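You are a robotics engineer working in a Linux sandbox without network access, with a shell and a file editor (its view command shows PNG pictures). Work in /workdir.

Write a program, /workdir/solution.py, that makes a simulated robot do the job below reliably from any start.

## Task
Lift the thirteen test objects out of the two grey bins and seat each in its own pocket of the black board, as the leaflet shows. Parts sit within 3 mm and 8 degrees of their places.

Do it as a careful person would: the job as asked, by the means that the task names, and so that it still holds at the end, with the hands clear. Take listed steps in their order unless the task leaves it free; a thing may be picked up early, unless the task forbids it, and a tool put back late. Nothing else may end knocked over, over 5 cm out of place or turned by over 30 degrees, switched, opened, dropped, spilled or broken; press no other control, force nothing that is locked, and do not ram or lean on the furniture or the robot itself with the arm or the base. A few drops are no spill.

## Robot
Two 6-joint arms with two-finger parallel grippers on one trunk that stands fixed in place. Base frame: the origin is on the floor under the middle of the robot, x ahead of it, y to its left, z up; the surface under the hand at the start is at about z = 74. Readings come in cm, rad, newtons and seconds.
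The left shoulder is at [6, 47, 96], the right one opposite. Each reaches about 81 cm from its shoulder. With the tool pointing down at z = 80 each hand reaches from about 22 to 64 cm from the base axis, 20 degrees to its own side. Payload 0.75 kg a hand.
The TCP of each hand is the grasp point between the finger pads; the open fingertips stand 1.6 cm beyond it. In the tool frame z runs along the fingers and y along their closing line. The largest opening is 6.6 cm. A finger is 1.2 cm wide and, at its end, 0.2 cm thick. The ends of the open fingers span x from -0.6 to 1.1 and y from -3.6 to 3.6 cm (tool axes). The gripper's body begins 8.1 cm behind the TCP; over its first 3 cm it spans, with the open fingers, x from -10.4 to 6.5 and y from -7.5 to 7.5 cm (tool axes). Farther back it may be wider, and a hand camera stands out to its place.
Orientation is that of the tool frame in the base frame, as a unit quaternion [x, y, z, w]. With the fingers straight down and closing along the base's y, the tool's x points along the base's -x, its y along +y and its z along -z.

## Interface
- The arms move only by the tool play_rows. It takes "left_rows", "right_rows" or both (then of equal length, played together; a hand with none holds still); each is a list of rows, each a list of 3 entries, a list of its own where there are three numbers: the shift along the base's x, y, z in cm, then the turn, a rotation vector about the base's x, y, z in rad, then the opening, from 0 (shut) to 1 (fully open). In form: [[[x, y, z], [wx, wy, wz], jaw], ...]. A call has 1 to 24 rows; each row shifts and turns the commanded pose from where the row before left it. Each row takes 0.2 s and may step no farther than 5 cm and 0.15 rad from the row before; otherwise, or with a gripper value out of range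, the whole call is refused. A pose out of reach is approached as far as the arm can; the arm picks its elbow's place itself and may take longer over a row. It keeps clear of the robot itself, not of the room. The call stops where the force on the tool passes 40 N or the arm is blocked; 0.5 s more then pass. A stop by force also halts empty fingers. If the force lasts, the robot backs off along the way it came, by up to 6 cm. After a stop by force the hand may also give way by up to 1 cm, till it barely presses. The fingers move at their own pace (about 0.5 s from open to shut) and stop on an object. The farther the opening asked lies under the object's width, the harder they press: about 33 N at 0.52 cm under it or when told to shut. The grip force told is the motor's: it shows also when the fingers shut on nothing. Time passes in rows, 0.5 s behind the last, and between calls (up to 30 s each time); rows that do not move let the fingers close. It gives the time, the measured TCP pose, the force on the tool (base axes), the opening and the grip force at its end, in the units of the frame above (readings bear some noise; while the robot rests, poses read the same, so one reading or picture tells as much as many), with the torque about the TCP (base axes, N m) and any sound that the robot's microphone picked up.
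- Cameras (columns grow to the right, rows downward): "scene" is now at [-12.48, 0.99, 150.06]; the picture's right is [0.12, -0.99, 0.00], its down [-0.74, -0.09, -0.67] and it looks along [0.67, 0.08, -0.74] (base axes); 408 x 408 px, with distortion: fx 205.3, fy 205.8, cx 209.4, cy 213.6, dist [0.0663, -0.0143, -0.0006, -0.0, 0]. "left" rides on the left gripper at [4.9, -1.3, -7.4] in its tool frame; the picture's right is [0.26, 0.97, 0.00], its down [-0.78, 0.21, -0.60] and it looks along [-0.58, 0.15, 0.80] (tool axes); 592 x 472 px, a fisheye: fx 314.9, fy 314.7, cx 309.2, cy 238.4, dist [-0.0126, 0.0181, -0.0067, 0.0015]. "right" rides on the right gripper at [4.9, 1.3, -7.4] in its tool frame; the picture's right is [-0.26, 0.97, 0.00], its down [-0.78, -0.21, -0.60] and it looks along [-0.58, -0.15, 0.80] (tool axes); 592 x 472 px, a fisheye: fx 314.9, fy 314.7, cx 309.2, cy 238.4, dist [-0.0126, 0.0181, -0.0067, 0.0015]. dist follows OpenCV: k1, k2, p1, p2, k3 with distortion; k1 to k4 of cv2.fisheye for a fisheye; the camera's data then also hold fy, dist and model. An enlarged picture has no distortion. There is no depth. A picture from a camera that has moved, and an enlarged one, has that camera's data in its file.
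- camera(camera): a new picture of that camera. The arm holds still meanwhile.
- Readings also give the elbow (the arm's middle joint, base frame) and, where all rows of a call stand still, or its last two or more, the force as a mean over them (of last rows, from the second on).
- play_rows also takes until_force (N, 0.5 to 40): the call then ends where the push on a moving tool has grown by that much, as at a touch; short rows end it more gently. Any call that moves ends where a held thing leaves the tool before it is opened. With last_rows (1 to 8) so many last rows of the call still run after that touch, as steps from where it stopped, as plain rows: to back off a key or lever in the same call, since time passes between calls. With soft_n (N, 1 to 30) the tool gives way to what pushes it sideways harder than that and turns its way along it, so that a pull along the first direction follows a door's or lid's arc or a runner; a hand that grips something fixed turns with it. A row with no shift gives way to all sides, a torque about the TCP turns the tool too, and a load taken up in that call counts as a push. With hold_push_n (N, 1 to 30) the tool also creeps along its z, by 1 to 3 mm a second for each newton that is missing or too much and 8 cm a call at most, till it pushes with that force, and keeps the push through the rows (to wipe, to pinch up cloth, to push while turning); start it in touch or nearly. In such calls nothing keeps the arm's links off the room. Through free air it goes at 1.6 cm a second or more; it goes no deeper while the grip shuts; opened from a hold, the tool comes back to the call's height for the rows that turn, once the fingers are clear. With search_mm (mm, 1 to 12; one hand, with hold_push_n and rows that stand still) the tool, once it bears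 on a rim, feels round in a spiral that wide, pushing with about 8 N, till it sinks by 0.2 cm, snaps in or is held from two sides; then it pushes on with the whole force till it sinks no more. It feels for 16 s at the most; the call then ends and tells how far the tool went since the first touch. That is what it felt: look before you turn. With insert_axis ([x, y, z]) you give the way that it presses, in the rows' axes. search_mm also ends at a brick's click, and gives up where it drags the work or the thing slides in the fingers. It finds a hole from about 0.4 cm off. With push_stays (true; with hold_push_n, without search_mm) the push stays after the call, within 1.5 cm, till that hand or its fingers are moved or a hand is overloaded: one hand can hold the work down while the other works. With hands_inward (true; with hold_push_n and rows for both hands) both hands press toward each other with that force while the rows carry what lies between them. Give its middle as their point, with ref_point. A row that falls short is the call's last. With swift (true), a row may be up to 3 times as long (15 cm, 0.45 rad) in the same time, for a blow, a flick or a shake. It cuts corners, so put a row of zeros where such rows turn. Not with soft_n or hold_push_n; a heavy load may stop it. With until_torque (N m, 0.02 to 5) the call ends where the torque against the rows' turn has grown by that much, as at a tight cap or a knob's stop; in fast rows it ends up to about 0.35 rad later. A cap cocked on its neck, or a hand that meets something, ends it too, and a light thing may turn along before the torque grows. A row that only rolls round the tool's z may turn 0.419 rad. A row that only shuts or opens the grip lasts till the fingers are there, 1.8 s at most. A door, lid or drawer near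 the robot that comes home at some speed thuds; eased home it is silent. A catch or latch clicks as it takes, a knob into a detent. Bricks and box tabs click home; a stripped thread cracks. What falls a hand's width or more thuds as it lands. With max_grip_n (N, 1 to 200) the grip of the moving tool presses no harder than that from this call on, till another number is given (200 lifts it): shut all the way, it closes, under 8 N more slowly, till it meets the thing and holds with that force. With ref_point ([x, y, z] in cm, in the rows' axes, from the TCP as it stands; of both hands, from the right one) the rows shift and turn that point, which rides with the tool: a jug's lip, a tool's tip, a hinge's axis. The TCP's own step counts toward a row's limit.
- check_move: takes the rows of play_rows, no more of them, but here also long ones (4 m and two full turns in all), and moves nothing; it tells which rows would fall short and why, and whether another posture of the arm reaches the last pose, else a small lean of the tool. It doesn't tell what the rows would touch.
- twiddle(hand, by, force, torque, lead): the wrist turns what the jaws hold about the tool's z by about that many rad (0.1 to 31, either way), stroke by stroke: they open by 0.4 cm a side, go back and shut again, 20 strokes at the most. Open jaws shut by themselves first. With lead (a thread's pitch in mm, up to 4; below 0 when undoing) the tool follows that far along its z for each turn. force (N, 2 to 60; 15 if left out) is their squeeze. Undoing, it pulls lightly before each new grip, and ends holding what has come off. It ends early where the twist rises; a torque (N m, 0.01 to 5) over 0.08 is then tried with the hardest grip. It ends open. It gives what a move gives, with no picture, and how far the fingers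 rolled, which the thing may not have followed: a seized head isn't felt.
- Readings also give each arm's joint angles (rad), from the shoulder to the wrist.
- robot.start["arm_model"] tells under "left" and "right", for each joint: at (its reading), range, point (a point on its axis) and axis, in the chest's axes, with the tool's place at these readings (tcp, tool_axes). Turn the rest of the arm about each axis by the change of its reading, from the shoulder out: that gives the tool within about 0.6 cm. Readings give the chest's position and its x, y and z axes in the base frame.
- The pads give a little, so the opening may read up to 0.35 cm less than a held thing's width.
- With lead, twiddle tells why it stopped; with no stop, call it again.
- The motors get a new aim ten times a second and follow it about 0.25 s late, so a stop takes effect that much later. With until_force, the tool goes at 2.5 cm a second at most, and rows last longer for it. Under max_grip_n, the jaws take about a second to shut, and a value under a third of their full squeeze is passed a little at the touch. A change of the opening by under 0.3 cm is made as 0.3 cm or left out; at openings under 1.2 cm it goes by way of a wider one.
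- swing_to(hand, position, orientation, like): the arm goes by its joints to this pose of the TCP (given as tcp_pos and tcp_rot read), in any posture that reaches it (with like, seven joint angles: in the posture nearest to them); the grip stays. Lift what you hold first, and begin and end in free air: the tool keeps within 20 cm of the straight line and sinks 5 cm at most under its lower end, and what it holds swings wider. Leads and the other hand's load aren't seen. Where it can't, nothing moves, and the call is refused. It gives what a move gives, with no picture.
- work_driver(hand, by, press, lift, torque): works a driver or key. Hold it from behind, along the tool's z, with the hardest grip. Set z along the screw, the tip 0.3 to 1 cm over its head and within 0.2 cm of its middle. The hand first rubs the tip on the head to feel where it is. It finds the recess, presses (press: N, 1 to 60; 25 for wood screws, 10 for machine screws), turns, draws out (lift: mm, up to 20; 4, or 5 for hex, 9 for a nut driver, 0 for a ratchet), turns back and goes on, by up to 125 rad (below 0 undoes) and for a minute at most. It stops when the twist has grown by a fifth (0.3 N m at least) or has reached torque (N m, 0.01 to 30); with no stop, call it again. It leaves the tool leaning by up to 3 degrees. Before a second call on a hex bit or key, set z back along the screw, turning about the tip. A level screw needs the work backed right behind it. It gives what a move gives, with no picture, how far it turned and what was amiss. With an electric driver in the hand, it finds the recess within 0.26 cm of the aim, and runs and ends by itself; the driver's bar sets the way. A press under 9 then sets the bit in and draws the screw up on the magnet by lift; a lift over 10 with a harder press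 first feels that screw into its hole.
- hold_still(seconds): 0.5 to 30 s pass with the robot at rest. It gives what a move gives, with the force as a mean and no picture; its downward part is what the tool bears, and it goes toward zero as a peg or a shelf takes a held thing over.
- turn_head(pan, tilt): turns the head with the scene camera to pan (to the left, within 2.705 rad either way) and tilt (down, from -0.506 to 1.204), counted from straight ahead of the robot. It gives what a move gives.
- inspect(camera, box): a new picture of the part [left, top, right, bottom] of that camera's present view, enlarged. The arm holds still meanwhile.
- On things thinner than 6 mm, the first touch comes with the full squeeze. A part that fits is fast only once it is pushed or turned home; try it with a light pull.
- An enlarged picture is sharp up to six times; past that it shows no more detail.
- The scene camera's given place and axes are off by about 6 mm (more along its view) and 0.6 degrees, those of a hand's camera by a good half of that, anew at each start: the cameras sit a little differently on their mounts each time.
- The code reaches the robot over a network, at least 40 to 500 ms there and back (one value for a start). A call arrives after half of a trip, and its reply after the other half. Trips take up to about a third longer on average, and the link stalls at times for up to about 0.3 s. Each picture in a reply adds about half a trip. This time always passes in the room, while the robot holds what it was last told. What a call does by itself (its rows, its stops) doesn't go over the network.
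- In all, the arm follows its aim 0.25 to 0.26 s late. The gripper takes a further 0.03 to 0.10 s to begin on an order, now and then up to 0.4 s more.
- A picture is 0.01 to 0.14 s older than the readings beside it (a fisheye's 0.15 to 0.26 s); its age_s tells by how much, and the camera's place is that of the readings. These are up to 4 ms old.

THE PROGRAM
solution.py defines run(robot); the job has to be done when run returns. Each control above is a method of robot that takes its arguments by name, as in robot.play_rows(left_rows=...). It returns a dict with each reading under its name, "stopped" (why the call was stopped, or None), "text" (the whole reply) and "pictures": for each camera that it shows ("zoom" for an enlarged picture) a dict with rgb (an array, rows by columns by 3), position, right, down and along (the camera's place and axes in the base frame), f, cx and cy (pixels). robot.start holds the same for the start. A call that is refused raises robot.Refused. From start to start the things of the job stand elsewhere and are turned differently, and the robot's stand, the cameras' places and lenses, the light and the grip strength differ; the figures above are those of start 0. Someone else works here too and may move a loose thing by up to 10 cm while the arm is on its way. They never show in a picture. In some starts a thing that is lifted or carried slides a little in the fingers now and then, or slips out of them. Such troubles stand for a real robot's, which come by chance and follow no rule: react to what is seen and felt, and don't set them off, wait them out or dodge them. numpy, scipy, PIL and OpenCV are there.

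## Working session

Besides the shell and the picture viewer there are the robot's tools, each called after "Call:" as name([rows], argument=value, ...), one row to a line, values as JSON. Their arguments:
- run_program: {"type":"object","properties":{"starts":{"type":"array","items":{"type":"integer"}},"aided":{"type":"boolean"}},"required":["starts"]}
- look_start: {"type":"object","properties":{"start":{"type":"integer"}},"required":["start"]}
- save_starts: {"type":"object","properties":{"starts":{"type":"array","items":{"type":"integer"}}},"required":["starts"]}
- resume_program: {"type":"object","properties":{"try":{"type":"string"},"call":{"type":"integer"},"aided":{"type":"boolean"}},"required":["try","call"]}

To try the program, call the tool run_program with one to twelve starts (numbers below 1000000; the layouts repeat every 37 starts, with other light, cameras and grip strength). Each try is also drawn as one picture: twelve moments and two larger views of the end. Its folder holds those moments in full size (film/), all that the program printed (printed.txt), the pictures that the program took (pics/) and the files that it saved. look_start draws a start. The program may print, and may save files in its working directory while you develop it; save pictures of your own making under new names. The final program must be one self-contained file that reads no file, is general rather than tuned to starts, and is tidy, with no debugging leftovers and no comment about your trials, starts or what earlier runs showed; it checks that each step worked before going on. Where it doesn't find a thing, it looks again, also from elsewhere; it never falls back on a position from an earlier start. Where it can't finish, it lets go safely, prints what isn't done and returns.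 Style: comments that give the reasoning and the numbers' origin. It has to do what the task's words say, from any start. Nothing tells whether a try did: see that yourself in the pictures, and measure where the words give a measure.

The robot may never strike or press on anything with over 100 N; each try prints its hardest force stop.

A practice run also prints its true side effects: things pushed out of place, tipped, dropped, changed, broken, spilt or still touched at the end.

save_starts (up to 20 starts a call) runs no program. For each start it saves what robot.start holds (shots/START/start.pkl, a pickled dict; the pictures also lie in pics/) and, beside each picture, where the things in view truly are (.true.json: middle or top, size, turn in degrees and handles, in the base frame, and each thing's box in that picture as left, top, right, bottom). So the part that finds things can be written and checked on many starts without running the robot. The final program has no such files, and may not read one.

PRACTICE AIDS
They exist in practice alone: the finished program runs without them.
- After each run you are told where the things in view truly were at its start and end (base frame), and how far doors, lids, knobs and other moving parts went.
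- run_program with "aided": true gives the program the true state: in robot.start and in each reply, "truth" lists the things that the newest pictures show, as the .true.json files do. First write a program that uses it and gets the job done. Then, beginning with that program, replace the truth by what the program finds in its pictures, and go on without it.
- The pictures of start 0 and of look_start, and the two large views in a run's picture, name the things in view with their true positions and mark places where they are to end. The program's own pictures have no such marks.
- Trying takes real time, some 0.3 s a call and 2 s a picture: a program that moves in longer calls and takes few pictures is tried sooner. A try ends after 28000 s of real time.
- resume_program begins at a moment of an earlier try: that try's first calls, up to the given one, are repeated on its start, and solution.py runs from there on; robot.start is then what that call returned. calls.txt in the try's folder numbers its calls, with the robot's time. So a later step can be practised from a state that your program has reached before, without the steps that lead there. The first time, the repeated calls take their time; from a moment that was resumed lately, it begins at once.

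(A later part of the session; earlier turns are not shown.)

```bash
cd /workdir && ls -la . src dev runs && wc -l src/*.py && cat build.sh
```

```text
.:
total 148
drwxr-xr-x  8 agent agent   4096 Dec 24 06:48 .
drwxr-xr-x 22 root  root    4096 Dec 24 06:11 ..
-rwxr-xr-x  1 agent agent    461 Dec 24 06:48 build.sh
drwxr-xr-x  3 agent agent   4096 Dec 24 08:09 dev
drwxr-xr-x  2 agent agent   4096 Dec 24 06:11 pics
drwxr-xr-x 20 agent agent   4096 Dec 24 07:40 runs
drwxr-xr-x 14 agent agent   4096 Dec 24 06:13 shots
-rw-r--r--  1 agent agent 103379 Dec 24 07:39 solution.py
drwxr-xr-x  3 agent agent   4096 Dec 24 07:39 src
drwxr-xr-x  3 agent agent   4096 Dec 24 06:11 start0

dev:
total 122132
drwxr-xr-x 3 agent agent     4096 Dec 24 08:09 .
drwxr-xr-x 8 agent agent     4096 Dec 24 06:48 ..
drwxr-xr-x 2 agent agent     4096 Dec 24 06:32 __pycache__
-rw-r--r-- 1 agent agent  1686200 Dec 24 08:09 a.png
-rw-r--r-- 1 agent agent   818659 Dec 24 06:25 b.png
-rw-r--r-- 1 agent agent     2358 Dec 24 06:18 base.py
-rw-r--r-- 1 agent agent 98523702 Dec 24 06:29 bins0.pkl
-rw-r--r-- 1 agent agent    68318 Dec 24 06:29 board0.pkl
-rw-r--r-- 1 agent agent     1594 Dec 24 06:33 f1.py
-rw-r--r-- 1 agent agent     3143 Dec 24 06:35 f2.py
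-rw-r--r-- 1 agent agent     2710 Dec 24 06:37 finger.pkl
-rw-r--r-- 1 agent agent     1044 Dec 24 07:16 fr1.py
-rw-r--r-- 1 agent agent      397 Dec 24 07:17 fr2.py
-rw-r--r-- 1 agent agent      631 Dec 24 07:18 fr3.py
-rw-r--r-- 1 agent agent      659 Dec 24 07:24 fr4.py
-rw-r--r-- 1 agent agent     8495 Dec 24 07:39 hooks.py
-rw-r--r-- 1 agent agent     1276 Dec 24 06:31 k1.py
-rw-r--r-- 1 agent agent     1038 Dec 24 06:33 k2.py
-rw-r--r-- 1 agent agent     4650 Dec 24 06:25 lib0.py
-rw-r--r-- 1 agent agent     1646 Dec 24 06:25 m1.py
-rw-r--r-- 1 agent agent     5416 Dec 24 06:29 m2.py
-rw-r--r-- 1 agent agent     2846 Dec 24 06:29 m3.py
-rw-r--r-- 1 agent agent     3170 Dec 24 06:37 m4.py
-rw-r--r-- 1 agent agent     1021 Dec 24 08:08 mv.py
-rw-r--r-- 1 agent agent 18720899 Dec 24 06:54 objviews.pkl
-rw-r--r-- 1 agent agent     1728 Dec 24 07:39 pl1.py
-rw-r--r-- 1 agent agent  2198659 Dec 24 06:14 rights.png
-rw-r--r-- 1 agent agent     1366 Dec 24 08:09 s1.py
-rw-r--r-- 1 agent agent     3362 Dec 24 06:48 sc.pkl
-rw-r--r-- 1 agent agent      278 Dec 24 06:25 scene0.pkl
-rw-r--r-- 1 agent agent  2688892 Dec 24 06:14 scenes.png
-rw-r--r-- 1 agent agent      966 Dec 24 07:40 sm.py
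-rw-r--r-- 1 agent agent    97014 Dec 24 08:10 sol.py
-rw-r--r-- 1 agent agent   103379 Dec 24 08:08 solution_013.py
-rw-r--r-- 1 agent agent     1357 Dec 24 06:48 v1.py
-rw-r--r-- 1 agent agent     1283 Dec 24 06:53 v2.py
-rw-r--r-- 1 agent agent     1911 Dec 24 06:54 v3.py
-rw-r--r-- 1 agent agent     1445 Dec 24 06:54 v4.py
-rw-r--r-- 1 agent agent      696 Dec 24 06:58 v5.py
-rw-r--r-- 1 agent agent     1298 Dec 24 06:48 vl.py

runs:
total 88
drwxr-xr-x 20 agent agent  4096 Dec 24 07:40 .
drwxr-xr-x  8 agent agent  4096 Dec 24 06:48 ..
drwxr-xr-x  3 agent agent  4096 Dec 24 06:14 002_start1
drwxr-xr-x  4 agent agent  4096 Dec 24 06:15 003_start0
drwxr-xr-x  4 agent agent  4096 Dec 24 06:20 004_start0
drwxr-xr-x  4 agent agent  4096 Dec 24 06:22 005_start0
drwxr-xr-x  4 agent agent  4096 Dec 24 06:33 006_start0
drwxr-xr-x  4 agent agent  4096 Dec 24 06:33 006_start1
drwxr-xr-x  4 agent agent  4096 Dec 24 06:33 006_start2
drwxr-xr-x  4 agent agent  4096 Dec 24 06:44 007_start1
drwxr-xr-x  4 agent agent  4096 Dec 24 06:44 007_start2
drwxr-xr-x  4 agent agent  4096 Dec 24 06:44 007_start3
drwxr-xr-x  4 agent agent  4096 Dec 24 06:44 007_start6
drwxr-xr-x  4 agent agent  4096 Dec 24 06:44 007_start7
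drwxr-xr-x  4 agent agent  4096 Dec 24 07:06 008_start0
drwxr-xr-x  4 agent agent  4096 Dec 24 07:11 009_start0
drwxr-xr-x  4 agent agent  4096 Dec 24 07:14 010_start0
drwxr-xr-x  4 agent agent  4096 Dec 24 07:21 011_start0
drwxr-xr-x  4 agent agent  4096 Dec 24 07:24 012_start1
drwxr-xr-x  4 agent agent 12288 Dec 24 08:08 013_start0

src:
total 124
drwxr-xr-x 3 agent agent  4096 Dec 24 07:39 .
drwxr-xr-x 8 agent agent  4096 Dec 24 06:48 ..
drwxr-xr-x 2 agent agent  4096 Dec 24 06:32 __pycache__
-rw-r--r-- 1 agent agent  5731 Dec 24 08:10 p1_geometry.py
-rw-r--r-- 1 agent agent 21277 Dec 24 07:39 p2_models.py
-rw-r--r-- 1 agent agent 17539 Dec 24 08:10 p3_vision.py
-rw-r--r-- 1 agent agent 14131 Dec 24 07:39 p4_arm.py
-rw-r--r-- 1 agent agent  9062 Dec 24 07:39 p5_plan.py
-rw-r--r-- 1 agent agent 11129 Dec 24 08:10 p6_workplace.py
-rw-r--r-- 1 agent agent 18137 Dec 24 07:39 p7_job.py
  166 src/p1_geometry.py
  380 src/p2_models.py
  304 src/p3_vision.py
  237 src/p4_arm.py
  157 src/p5_plan.py
  193 src/p6_workplace.py
  362 src/p7_job.py
 1799 total
#!/bin/bash
# build.sh -> dev/sol.py (library); build.sh final -> solution.py ; build.sh dev -> solution.py with logging
cd /workdir
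python - "$1" <<'PY'
import glob,sys
text="\n\n\n".join(open(f).read().strip("\n") for f in sorted(glob.glob('src/p[0-9]_*.py')))+"\n"
open('dev/sol.py','w').write(text)
if sys.argv[1]=='final': open('solution.py','w').write(text)
if sys.argv[1]=='dev': open('solution.py','w').write(text+"\n\n"+open('dev/hooks.py').read())
PY
```

```bash
cd /workdir && cat src/p1_geometry.py src/p2_models.py
```

```text
import copy
import itertools

import cv2
import numpy as np
from scipy.linalg import block_diag
from scipy.spatial import ConvexHull
from scipy.spatial.transform import Rotation

# ----------------------------------------------------------------------------------------------
# Geometry. Lengths are in cm, poses are 4 x 4 matrices.
# ----------------------------------------------------------------------------------------------

UP = np.array([0.0, 0.0, 1.0])
DEG = np.pi / 180


def unit(v):
    return v / np.maximum(np.linalg.norm(v, axis=-1, keepdims=True), 1e-12)


def turn(rotvec):
    return Rotation.from_rotvec(rotvec).as_matrix()


def about(axis, angle):
    return turn(np.multiply.outer(angle, np.eye(3)[axis]))


def pose(R=np.eye(3), t=(0, 0, 0)):
    """One pose or a stack of them, as with the functions below."""
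    T = np.zeros(np.broadcast_shapes(np.shape(R)[:-2], np.shape(t)[:-1]) + (4, 4))
    T[..., :3, :3], T[..., :3, 3], T[..., 3, 3] = R, t, 1
    return T


def flat_pose(x, y, z, yaw):
    return pose(about(2, yaw), (x, y, z))


def inverse(T):
    return np.linalg.inv(T)


def moved(T, points):
    return points @ T[..., :3, :3].swapaxes(-1, -2) + (T[:3, 3] if T.ndim == 2 else T[:, None, :3, 3])


def shifted(T, shift):
    return pose(T[..., :3, :3], T[..., :3, 3] + shift)


def nudged(T, step):
    """T shifted by step[:3] and turned about its own origin by the rotation vector step[3:]."""
    return pose(turn(step[..., 3:]) @ T[..., :3, :3], T[..., :3, 3] + step[..., :3])


def gap(T, base):
    """The step for which nudged(base, step) is T."""
    rotation = Rotation.from_matrix(T[..., :3, :3] @ base[..., :3, :3].swapaxes(-1, -2))
    return np.concatenate([T[..., :3, 3] - base[..., :3, 3], rotation.as_rotvec()], -1)


def carried(T, lever):
    """Maps a small step in T's own axes to the step, in outer axes, of a point `lever` away from T."""
    M = np.zeros(np.shape(lever)[:-1] + (6, 6))
    M[..., :3, :3] = M[..., 3:, 3:] = T[..., :3, :3]
    M[..., :3, 3:] = np.cross(T[..., :3, :3], np.asarray(lever)[..., None], axis=-2)
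    return M


def length(v):
    return np.linalg.norm(v, axis=-1)


def ring(a, b=None, n=48, span=2 * np.pi):
    angle = np.linspace(0, span, n, endpoint=span < 6)
    return np.c_[a * np.cos(angle), (a if b is None else b) * np.sin(angle)]


def rectangle(w, h, y=0.0):
    return np.array([[w, h], [-w, h], [-w, -h], [w, -h]]) / 2 + [0, y]


def at_height(outline, z):
    return np.c_[outline, np.full(len(outline), z)]


def side_normals(outline):
    """Outward normals of the sides of an anticlockwise outline; side i starts at corner i."""
    along = unit(np.roll(outline, -1, 0) - outline)
    return np.c_[along[:, 1], -along[:, 0]]


def grown(outline, by):
    after = side_normals(outline)
    before = np.roll(after, 1, 0)
    return outline + by * (after + before) / (1 + (after * before).sum(1))[:, None]


def inside(outline, points):
    a, b = outline, np.roll(outline, -1, 0)
    x, y = points[:, :1], points[:, 1:2]
    crosses = (a[:, 1] > y) != (b[:, 1] > y)
    slope = (b[:, 0] - a[:, 0]) / np.where(a[:, 1] == b[:, 1], 1, b[:, 1] - a[:, 1])
    return (crosses & (x < a[:, 0] + (y - a[:, 1]) * slope)).sum(1) % 2 == 1


def along_lines(starts, ends, step):
    """Points about `step` apart on straight lines, their directions and the line each is on."""
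    total = np.r_[0, np.cumsum(length(ends - starts))]
    count = max(int(total[-1] / step), 1)
    s = (np.arange(count) + 0.5) * total[-1] / count
    line = np.searchsorted(total, s) - 1
    direction = unit(ends - starts)[line]
    return starts[line] + direction * (s - total[line])[:, None], direction, line


def along_loop(outline, z, step):
    corners = at_height(outline, z)
    return along_lines(corners, np.roll(corners, -1, 0), step)


class Convex:
    """A convex lump, kept as its face planes: it hides things and is kept clear of."""

    def __init__(self, corners, planes=None):
        self.corners = np.asarray(corners, float)
        if planes is None:
            hull = ConvexHull(self.corners)
            self.corners = self.corners[hull.vertices]
            planes = np.unique(hull.equations.round(5), axis=0)
        self.planes = planes
        self.centre = (self.corners.min(0) + self.corners.max(0)) / 2
        self.radius = np.linalg.norm(self.corners - self.centre, axis=1).max()

    def at(self, T):
        normals = self.planes[:, :3] @ T[:3, :3].T
        return Convex(moved(T, self.corners), np.c_[normals, self.planes[:, 3] - normals @ T[:3, 3]])

    def distance(self, points):
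        """Distance to the farthest face plane: exact beside a face, too small beside an edge."""
        return (points @ self.planes[:, :3].T + self.planes[:, 3]).max(-1)

    def hides(self, eye, points, margin):
        """Which lines of sight from eye to points pass through the lump grown by margin."""
        sight, to_centre = points - eye, self.centre - eye
        share = np.clip(sight @ to_centre / (sight * sight).sum(1), 0, 1)
        near = np.linalg.norm(sight * share[:, None] - to_centre, axis=1) < self.radius + max(margin, 0) * 2
        if near.any():
            height = self.planes[:, :3] @ eye + self.planes[:, 3] - margin
            rate = sight[near] @ self.planes[:, :3].T
            meet = -height / np.where(np.abs(rate) < 1e-9, 1e-9, rate)
            enter = np.where(rate < 0, meet, 0).max(1)
            leave = np.where(rate >= 0, meet, 1).min(1)
            near[near] = enter < np.minimum(leave, 1)
        return near


def hidden(lumps, eye, points, margin):
    result = np.zeros(len(points), bool)
    for lump in lumps:
        result |= lump.hides(eye, points, margin)
    return result


# ----------------------------------------------------------------------------------------------
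# The kit. Its dimensions were measured by fitting these models to enlarged pictures. Only shapes
# are given here: where anything stands is always taken from the pictures.
# ----------------------------------------------------------------------------------------------

TABLE_Z = 74.0
BEVEL = 0.05  # the parts' edges are broken by this much, which shrinks their outlines

# An edge sample carries a key: the way log(RGB) changes from outside to inside. As a difference
# of logarithms it doesn't depend on exposure or colour cast. The zero key takes any change.
ANY, DARKER, LIGHTER = np.zeros(3), -np.ones(3) / 3 ** 0.5, np.ones(3) / 3 ** 0.5


def chroma(rgb):
    logs = np.log(np.asarray(rgb, np.float32) + 12)  # 12 keeps the grain of black from growing
    return logs - logs.mean(-1, keepdims=True)


def edge_samples(eye, points, directions, outward, keys, keep=True):
    """Rows of point, direction and key; the direction is such that direction x sight is outward."""
    sign = np.sign((np.cross(directions, points - eye) * outward).sum(1, keepdims=True) + 1e-12)
    rows = np.c_[points, directions * sign, np.broadcast_to(keys, points.shape)]
    return rows[np.broadcast_to(keep, len(rows))]


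class Solid:
    """A test object, in a frame at half its height with z up as it sits in its pocket.

    downs: the directions that can point down when it lies on something flat.
    pinches: (closing axis, middle of the two contacts, width, cost) of the ways to grip it.
    """

    axial = False  # looks the same at any turn about z

    def __init__(self, name, rgb, outline, height, lumps, downs, pinches):
        self.name, self.outline, self.height, self.lumps = name, outline, height, lumps
        self.chroma = chroma(rgb)
        self.coloured = np.linalg.norm(self.chroma) > 0.2
        self.key = unit(self.chroma) if self.coloured else ANY
        self.hull = Convex(np.vstack([lump.corners for lump in lumps]))
        self.downs = [-UP] + [unit(np.array(d, float)) for d in downs]
        self.pinches = [(unit(np.array(a, float)), np.array(m, float), w, c) for a, m, w, c in pinches]
        self.twins = self.find_twins()
        spins = about(2, np.arange(0, 360, 10) * DEG) if self.axial else [np.eye(3)]
        self.turns = pose(np.array([spin @ twin for twin in self.twins for spin in spins]))

    def find_twins(self):
        """The turns after which the solid looks the same."""
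        spins = [turn(UP * a) for a in np.arange(0, 360, 30) * DEG]
        tips = [turn(np.array(v) * 90 * DEG) for v in
                ((0, 0, 0), (2, 0, 0), (1, 0, 0), (-1, 0, 0), (0, 1, 0), (0, -1, 0))]
        corners = self.hull.corners
        return [R for R in (s @ t for t in tips for s in spins[:1 if self.axial else None])
                if np.abs(self.hull.distance(corners @ R.T)).max() < 0.03]

    def like(self, T, other):
        """Of the poses that look the same as T, the one least turned from `other`."""
        options = [T[:3, :3] @ twin for twin in self.twins]
        if self.axial:
            spins = [R.T @ other[:3, :3] for R in options]
            options = [R @ turn(UP * np.arctan2(s[1, 0] - s[0, 1], s[0, 0] + s[1, 1]))
                       for R, s in zip(options, spins)]
        return pose(max(options, key=lambda R: np.trace(R.T @ other[:3, :3])), T[:3, 3])

    def resting(self, down, x, y, floor, yaw):
        """The pose on a level floor with the direction `down` pointing down."""
        tip = Rotation.align_vectors([-UP], [down])[0].as_matrix()
        return pose(turn(UP * yaw) @ tip, (x, y, floor + (self.hull.corners @ down).max()))

    def slants(self):
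        """Downward directions about 20 degrees apart that all look different, for a solid that lies askew."""
        z, spiral = np.linspace(-1, 1, 400), np.arange(400) * 2.4  # the golden angle spreads them evenly
        kept = []
        for down in np.c_[np.sqrt(1 - z * z) * np.cos(spiral), np.sqrt(1 - z * z) * np.sin(spiral), z]:
            if all((self.turns[:, :3, :3] @ down @ other).max() < np.cos(18 * DEG) for other in kept):
                kept.append(down)
        return kept

    def yaws(self, down, step):
        """The turns about the vertical that give different looks, about `step` apart."""
        if self.axial and abs(down[2]) > 0.9:
            return np.zeros(1)
        order = sum(twin @ down @ down > 0.99 for twin in self.twins)
        order = len(self.twins) if self.axial else order
        return np.linspace(0, 2 * np.pi / order, int(np.ceil(2 * np.pi / order / step)), endpoint=False)

    def edges(self, eye, step):
        rows = self.raw_edges(eye, step)
        if len(self.lumps) > 1:
            rows = rows[~hidden(self.lumps, eye, rows[:, :3], -0.08)]
            # An outline seen against the solid itself shows no change of colour.
            beside = rows[:, :3] + 0.15 * unit(np.cross(rows[:, 3:6], rows[:, :3] - eye))
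            rows[hidden(self.lumps, eye, beside + 8 * unit(beside - eye), 0), 6:] = ANY
        return rows

    def creases(self, eye, points, directions, a, b, sharp=True):
        """Samples of the visible edges between faces with the normals a and b."""
        sight = eye - points
        sees_a, sees_b = (sight * a).sum(1) > 0, (sight * b).sum(1) > 0
        rim = sees_a != sees_b
        # A broken edge shows as an outline where its bevel meets the face that is seen more steeply.
        flatter = np.where((np.abs((sight * a).sum(1)) < np.abs((sight * b).sum(1)))[:, None], a, b)
        inward = -unit(a + b - flatter * ((a + b) * flatter).sum(1, keepdims=True))
        points = points + BEVEL * inward * (rim & sharp)[:, None]
        return edge_samples(eye, points, directions, a + b, self.key * rim[:, None],
                            rim | (sharp & sees_a))


class Prism(Solid):
    def __init__(self, name, rgb, outline, height, downs, pinches, pieces=None):
        lumps = [Convex(np.vstack([at_height(p, height / 2), at_height(p, -height / 2)]))
                 for p in pieces or [outline[::1 + len(outline) // 24]]]
        super().__init__(name, rgb, outline, height, lumps, downs, pinches)

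    def raw_edges(self, eye, step):
        sides, half = at_height(side_normals(self.outline), 0), self.height / 2
        rows = []
        for end in (1, -1):
            points, directions, side = along_loop(self.outline, end * half, step)
            rows.append(self.creases(eye, points, directions, sides[side], np.tile(end * UP, (len(side), 1))))
        before = np.roll(sides, 1, 0)
        sharp = (sides * before).sum(1) < 0.9
        sight = eye - at_height(self.outline, 0)
        shown = sharp | (((sight * sides).sum(1) > 0) != ((sight * before).sum(1) > 0))
        if shown.any():
            corners = self.outline[shown]
            points, directions, i = along_lines(at_height(corners, -half), at_height(corners, half), step)
            rows.append(self.creases(eye, points, directions, sides[shown][i], before[shown][i], sharp[shown][i]))
        return np.vstack(rows)


class Turned(Solid):
    """A lathe-turned solid. Its profile runs from foot to top as (radius, height above the foot).

    It is convex between the profile's points `cuts`; the rings at the points `creased` show as lines."""

    axial = True

    def __init__(self, name, rgb, profile, cuts, creased, pinches):
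        height = profile[-1][1]
        self.profile, self.creased = np.array(profile, float) - [0, height / 2], creased
        lumps = [Convex(np.vstack([at_height(ring(r, n=16), z) for r, z in self.profile[a:b + 1]]))
                 for a, b in zip([0] + cuts, cuts + [len(profile)])]
        super().__init__(name, rgb, ring(self.profile[:, 0].max()), height, lumps, [(1, 0, 0)], pinches)

    def raw_edges(self, eye, step):
        slopes = np.vstack([[0, -1], side_normals(self.profile)[:-1], [0, 1]])
        rows = []

        def swept(radial, z, angle):
            return np.c_[radial * np.cos(angle), radial * np.sin(angle), z + 0 * angle]

        for i, ((r, z), a, b) in enumerate(zip(self.profile, slopes[:-1], slopes[1:])):
            angle = np.linspace(0, 2 * np.pi, int(2 * np.pi * r / step) + 1, endpoint=False)
            points, sight = swept(r, z, angle), eye - swept(r, z, angle)
            na, nb = swept(*a, angle), swept(*b, angle)
            sees_a, sees_b = (sight * na).sum(1) > 0, (sight * nb).sum(1) > 0
            rim = (sees_a != sees_b) & (a[0] * b[1] - a[1] * b[0] > 0)
            rows.append(edge_samples(eye, points, swept(1, 0, angle + np.pi / 2), na + nb, self.key * rim[:, None],
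                                     rim | (sees_a & sees_b & (i in self.creased))))
        # The sides' outlines lie where the surface's normal is square to the line of sight.
        points, along, i = along_lines(at_height(self.profile[:-1], 0), at_height(self.profile[1:], 0), step)
        r, z, nr, nz = points[:, 0], points[:, 1], slopes[i + 1, 0], slopes[i + 1, 1]
        cosine = (r - nz * (eye[2] - z) / np.maximum(nr, 1e-6)) / max(np.hypot(eye[0], eye[1]), 1e-6)
        for side in (1, -1):
            angle = np.arctan2(eye[1], eye[0]) + side * np.arccos(np.clip(cosine, -1, 1))
            rows.append(edge_samples(eye, swept(r, z, angle), swept(along[:, 0], along[:, 1], angle),
                                     swept(nr, nz, angle), self.key, np.abs(cosine) < 1))
        return np.vstack(rows)


class Ball(Solid):
    axial = True

    def __init__(self, name, rgb, radius):
        self.radius = radius
        shell = np.vstack([at_height(ring(radius * np.cos(a), n=12), radius * np.sin(a))
                           for a in np.linspace(-88, 88, 9) * DEG])
        super().__init__(name, rgb, ring(radius), 2 * radius, [Convex(shell)], [],
                         [((0, 1, 0), (0, 0, 0), 2 * radius, 0)])
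        self.turns = pose(np.array([about(2, spin * DEG) @ about(1, tip * DEG)
                                    for spin in range(0, 360, 10) for tip in range(-60, 61, 5)]))

    def like(self, T, other):
        return pose(other[:3, :3], T[:3, 3])

    def raw_edges(self, eye, step):
        share = self.radius / np.linalg.norm(eye)
        across = np.linalg.svd(eye[None])[2][1:]
        outward = ring(1, n=int(2 * np.pi * self.radius / step)) @ across
        points = eye * share ** 2 + outward * self.radius * np.sqrt(1 - share ** 2)
        return edge_samples(eye, points, np.cross(unit(eye), outward), outward, self.key)


def block_pinches(height, *ways):
    """Pinches across an upright block at (angle, x, y, width, cost).

    The pads take it 2.3 cm above its foot, which keeps the fingertips off the board as it is
    seated, or at half height, which suits a block that has to be stood up again, or just under
    its top, which gains a little reach."""
    return [((np.cos(a * DEG), np.sin(a * DEG), 0), (x, y, z), w, cost + extra)
            for a, x, y, w, cost in ways for z, extra in ((2.3 - height / 2, 0), (0, 1), (height / 2 - 0.45, 5))]


def box(name, rgb, length, width, height):
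    downs = [(1, 0, 0), (0, 1, 0)] if length != width else []
    pinches = block_pinches(height, (0, 0, 0, length, 0.3 * (length > width)), (90, 0, 0, width, 0))
    return Prism(name, rgb, rectangle(length, width), height, downs, pinches + [(UP, (0, 0, 0), height, 0)])


def make_solids():
    arm = np.array([[2.2, -0.8], [2.2, 0.8], [0.8, 0.8]])
    cross = np.vstack([arm @ turn(UP * k * np.pi / 2)[:2, :2].T for k in range(4)])
    tee = np.array([[2.2, -0.8], [2.2, 0.8], [-2.2, 0.8], [-2.2, -0.8],
                    [-0.8, -0.8], [-0.8, -2.4], [0.8, -2.4], [0.8, -0.8]])
    triangle = ring(2.6, n=3) @ turn(UP * np.pi / 2)[:2, :2].T
    half_round = ring(2.3, n=17, span=np.pi) - [0, 1.0]
    return [
        Prism("oval block", (68, 150, 147), ring(2.4, 1.4), 3.0, [(0, 1, 0)],
              block_pinches(3.0, (90, 0, 0, 2.8, 0), (0, 0, 0, 4.8, 1), (70, 0, 0, 3.1, 2.5), (20, 0, 0, 4.6, 3),
                            (55, 0, 0, 3.5, 4)) + [(UP, (0, 0, 0), 3.0, 0)]),
        Prism("triangle block", (78, 145, 95), triangle, 3.2, [(0, -1, 0)],
              block_pinches(3.2, (90, 0, 0.65, 3.9, 0)) + [(UP, (0, 0, 0), 3.2, 0), ((1, 0, 0), (0, -0.2, 0), 4.0, 25)]),
        Turned("small skittle", (190, 187, 180),
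               [(1.25, 0), (1.35, 0.1), (1.35, 3.0), (1.15, 3.7), (0.62, 4.45), (0.62, 4.7),
                (0.9, 5.3), (0.88, 5.85), (0.55, 6.4)], [4, 5], [4, 5],
               [((0, 1, 0), (0, 0, -0.8), 2.7, 0), ((0, 1, 0), (0, 0, 2.3), 1.8, 5)]),
        Prism("cross block", (195, 163, 60), cross, 3.2, [(1, 0, 0), (1, 1, 0)],
              block_pinches(3.2, (0, 0, 0, 4.4, 0), (45, 0.7, -0.7, 4.24, 4)) + [(UP, (0, 0, 0), 3.2, 0)],
              [rectangle(4.4, 1.6), rectangle(1.6, 4.4)]),
        box("test bar", (130, 90, 68), 4.8, 2.1, 3.0),
        Ball("wooden ball", (205, 117, 95), 2.1),
        Prism("t-shaped block", (114, 82, 140), tee, 3.2, [(0, 1, 0), (0, -1, 0), (1, 0, 0), (1.6, -1.4, 0)],
              block_pinches(3.2, (0, 0, 0, 4.4, 0), (90, 0, -0.8, 3.2, 0)) + [(UP, (0, -0.3, 0), 3.2, 0)],
              [rectangle(4.4, 1.6), rectangle(1.6, 3.2, -0.8)]),
        Turned("wooden spool", (180, 146, 107),
               [(1.55, 0), (1.7, 0.15), (1.7, 1.3), (1.0, 1.6), (1.0, 2.8), (1.7, 3.1), (1.7, 4.25), (1.55, 4.4)],
               [3, 4], [1, 2, 5, 6], [((0, 1, 0), (0, 0, 1.5), 3.4, 0), (UP, (0, 0, 0), 4.4, 0)]),
        box("test cube", (175, 69, 63), 3.2, 3.2, 3.2),
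        box("rubber slab", (103, 104, 112), 5.0, 1.4, 2.8),
        Prism("hexagon block", (69, 100, 160), ring(2.0, n=6), 3.4, [(0, 1, 0)],
              block_pinches(3.4, (90, 0, 0, 3.46, 0), (0, 0, 0, 4.0, 2)) + [(UP, (0, 0, 0), 3.4, 0)]),
        Prism("half-round block", (200, 135, 148), half_round, 3.2, [(0, -1, 0), (0, 1, 0)],
              block_pinches(3.2, (90, 0, 0.15, 2.3, 0), (0, 0, -0.4, 4.5, 3)) + [(UP, (0, 0, 0), 3.2, 0)]),
        Turned("steel cylinder", (118, 122, 125), [(0.88, 0), (1.0, 0.12), (1.0, 4.68), (0.88, 4.8)], [], [1, 2],
               [((0, 1, 0), (0, 0, 1.0), 2.0, 0), ((0, 1, 0), (0, 0, 0), 2.0, 0.5)]),
    ]


SOLIDS = make_solids()  # in the leaflet's order: far row, middle row, near row, each from the right


class Board:
    """The black board, in a frame in the middle of its top: x to the robot's right, y away from it."""

    name = "board"
    TOP_Z, DEPTH, PLAY, CHAMFER, PITCH = 75.8, 1.17, 0.075, 0.15, 7.0
    RGB = (58, 60, 64)

    def __init__(self):
        self.outline = rectangle(35, 21)
        self.lumps = [Convex(np.vstack([at_height(self.outline, z) for z in (0, TABLE_Z - self.TOP_Z)]))]
        places = [(x * self.PITCH, y * self.PITCH) for y, count in ((1, 4), (0, 5), (-1, 4))
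                  for x in (count - 1) / 2 - np.arange(count)]
        self.places = dict(zip(SOLIDS, np.array(places)))
        # The ball's pocket is narrower than the ball, which only dips into it.
        self.pockets = {s: grown(s.outline, -0.1 if isinstance(s, Ball) else self.PLAY) + place
                        for s, place in self.places.items()}
        self.filled = set()

    def seat(self, solid):
        return pose(t=(*self.places[solid], solid.height / 2 - self.DEPTH))

    def edges(self, eye, step):
        points, directions, side = along_loop(self.outline, 0, 2 * step)
        outward = at_height(side_normals(self.outline)[side], 0)
        points[((eye - points) * outward).sum(1) > 0, 2] = TABLE_Z - self.TOP_Z  # a near side shows its foot
        rows = [edge_samples(eye, points, directions, outward, DARKER)]
        for solid, wall in self.pockets.items():
            if solid in self.filled:
                continue
            floor_key = solid.key if solid.coloured else LIGHTER
            mouth, normals = grown(wall, self.CHAMFER), at_height(side_normals(wall), 0)

            def seen_through(outline, z, p):
                return inside(outline, p + (eye - p) * ((z - p[:, 2]) / (eye[2] - p[:, 2]))[:, None])

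            for outline, z in ((mouth, 0), (wall, -self.CHAMFER), (wall, -self.DEPTH)):
                points, directions, side = along_loop(outline, z, step)
                lean = ((eye - points) * normals[side]).sum(1) / (eye[2] - z)
                # Over the near rim the coloured floor shows, or else the dark far wall.
                over_floor = seen_through(wall, -self.DEPTH, points)
                keys = np.where(((lean > 0) & over_floor | (z == -self.DEPTH))[:, None], floor_key, DARKER)
                if z == 0:  # seen flatter than 45 degrees, the chamfer hides itself
                    keep = lean > 1
                elif z == -self.CHAMFER:
                    keep = seen_through(mouth, 0, points) & (np.abs(lean) > 0.1)
                else:
                    keep = seen_through(mouth, 0, points) & seen_through(wall, -self.CHAMFER, points) & (lean < -0.1)
                rows.append(edge_samples(eye, points, directions, normals[side], keys, keep))
        return np.vstack(rows)


class Bin:
    """A grey bin with sloping walls, in a frame in the middle of its floor, with the board's axes."""

    name = "bin"
    FLOOR_Z, DEPTH, WALL, OFFSET = 74.4, 4.02, 0.28, 33.5

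    def __init__(self):
        self.floor, self.rim = rectangle(23.86, 24.84), rectangle(27.96, 28.9)
        loops = [at_height(self.floor, 0), at_height(grown(self.floor, 0.1), TABLE_Z - self.FLOOR_Z),
                 at_height(self.rim, self.DEPTH), at_height(grown(self.rim, -self.WALL), self.DEPTH)]
        self.lumps = [Convex(np.vstack([loop[[i - 1, i]] for loop in loops])) for i in range(4)]

    def edges(self, eye, step):
        # The rim stands out by its colour, which is cooler than the table's and than that of its outer walls.
        points, directions, side = along_loop(self.rim, self.DEPTH, 1.5 * step)
        outward = at_height(side_normals(self.rim)[side], 0)
        return edge_samples(eye, points, directions, outward, unit(np.array([-0.5, -0.3, 0.8])))


class Gripper:
    """The hand in the tool frame. A finger is a wedge whose tip is 1 cm wide and 0.17 cm thick."""

    name = "fingers"
    FULL, TIP_Z = 6.6, 1.72
    PAD = np.array([0.3, 0, 1.0])  # the point between the pads that is put on a pinch
    # Cuts across a finger: z, the span in x, and the span outward from the pad.
    CUTS = np.array([(TIP_Z, -0.17, 0.83, 0.0, 0.17), (-3.6, -2.0, 1.9, 0.49, 2.5), (-4.6, -2.7, 2.65, 0.58, 2.75),
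                     (-5.4, -2.7, 2.65, 0.65, 2.75), (-6.0, -2.0, 2.0, 0.7, 2.75), (-7.6, -2.0, 2.0, 0.7, 2.75)])

    def __init__(self, side):
        self.width = self.FULL
        self.finger = self.corners(self.CUTS)
        self.pieces = [(sign, Convex(self.finger[a:b].reshape(-1, 3) * [1, sign, 1]))
                       for sign in (1, -1) for a, b in ((0, 2), (1, 6))]
        # The rail, the hand camera, the bracket on the other side, and the motor up to the wrist.
        y0, y1 = -1.3 * side - 1.3, -1.3 * side + 1.3
        self.body = np.vstack([self.skin(self.corners(cuts), 1.2) for cuts in (
            [(-7.3, -2.6, 2.6, -7.5, 7.5), (-10, -2.6, 2.6, -7.5, 7.5)],
            [(-6.0, 3.9, 4.6, y0, y1), (-7.3, 3.2, 6.5, y0, y1), (-10, 3.2, 6.5, y0, y1)],
            [(-8.6, -11.2, -3, -2.5, 2.5), (-13.5, -11.2, -3, -2.5, 2.5)])]
            + [self.skin(self.corners([(-13, -3.5, 3.5, -3.5, 3.5), (-23, -3.5, 3.5, -3.5, 3.5)]), 5)])
        self.finger_skin = np.vstack([self.skin(self.finger[:2], 0.5), self.skin(self.finger[1:], 1.0)])

    @staticmethod
    def corners(cuts):
        return np.array([[(x0, y0, z), (x1, y0, z), (x1, y1, z), (x0, y1, z)] for z, x0, x1, y0, y1 in cuts])

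    @staticmethod
    def skin(cuts, step):
        """Points about `step` apart round a stack of four-cornered cuts."""
        points = []
        for a, b in zip(cuts[:-1], cuts[1:]):
            for share in np.linspace(0, 1, int(abs(b[0, 2] - a[0, 2]) / step) + 2):
                loop = a + (b - a) * share
                points += [loop, along_lines(loop, np.roll(loop, -1, 0), 1.6 * step)[0]]
        return np.vstack(points)

    def points(self, width):
        """Points round the hand, for one opening or a stack of them."""
        finger = self.finger_skin + np.multiply.outer(width, [[0, 0.5, 0]])
        body = np.broadcast_to(self.body, np.shape(width) + self.body.shape)
        return np.concatenate([finger, finger * [1, -1, 1], body], -2)

    @property
    def lumps(self):
        return [piece.at(pose(t=(0, sign * self.width / 2, 0))) for sign, piece in self.pieces]

    def edges(self, eye, step):
        """The three lines that outline each open finger's end in the hand camera."""
        tip, root = self.finger[0], self.finger[1]
        points, directions, line = along_lines(np.array([tip[2], tip[1], tip[0]]),
                                               np.array([tip[2] + 0.65 * (root[2] - tip[2]), tip[0], root[0]]), step)
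        outward = np.array([(1, 1, 0), (0, -1, 1), (-1, -1, 0)])[line]
        return np.vstack([edge_samples(eye, (points + [0, self.width / 2, 0]) * mirror, directions * mirror,
                                       outward * mirror, DARKER) for mirror in ([1, 1, 1], [1, -1, 1])])
```

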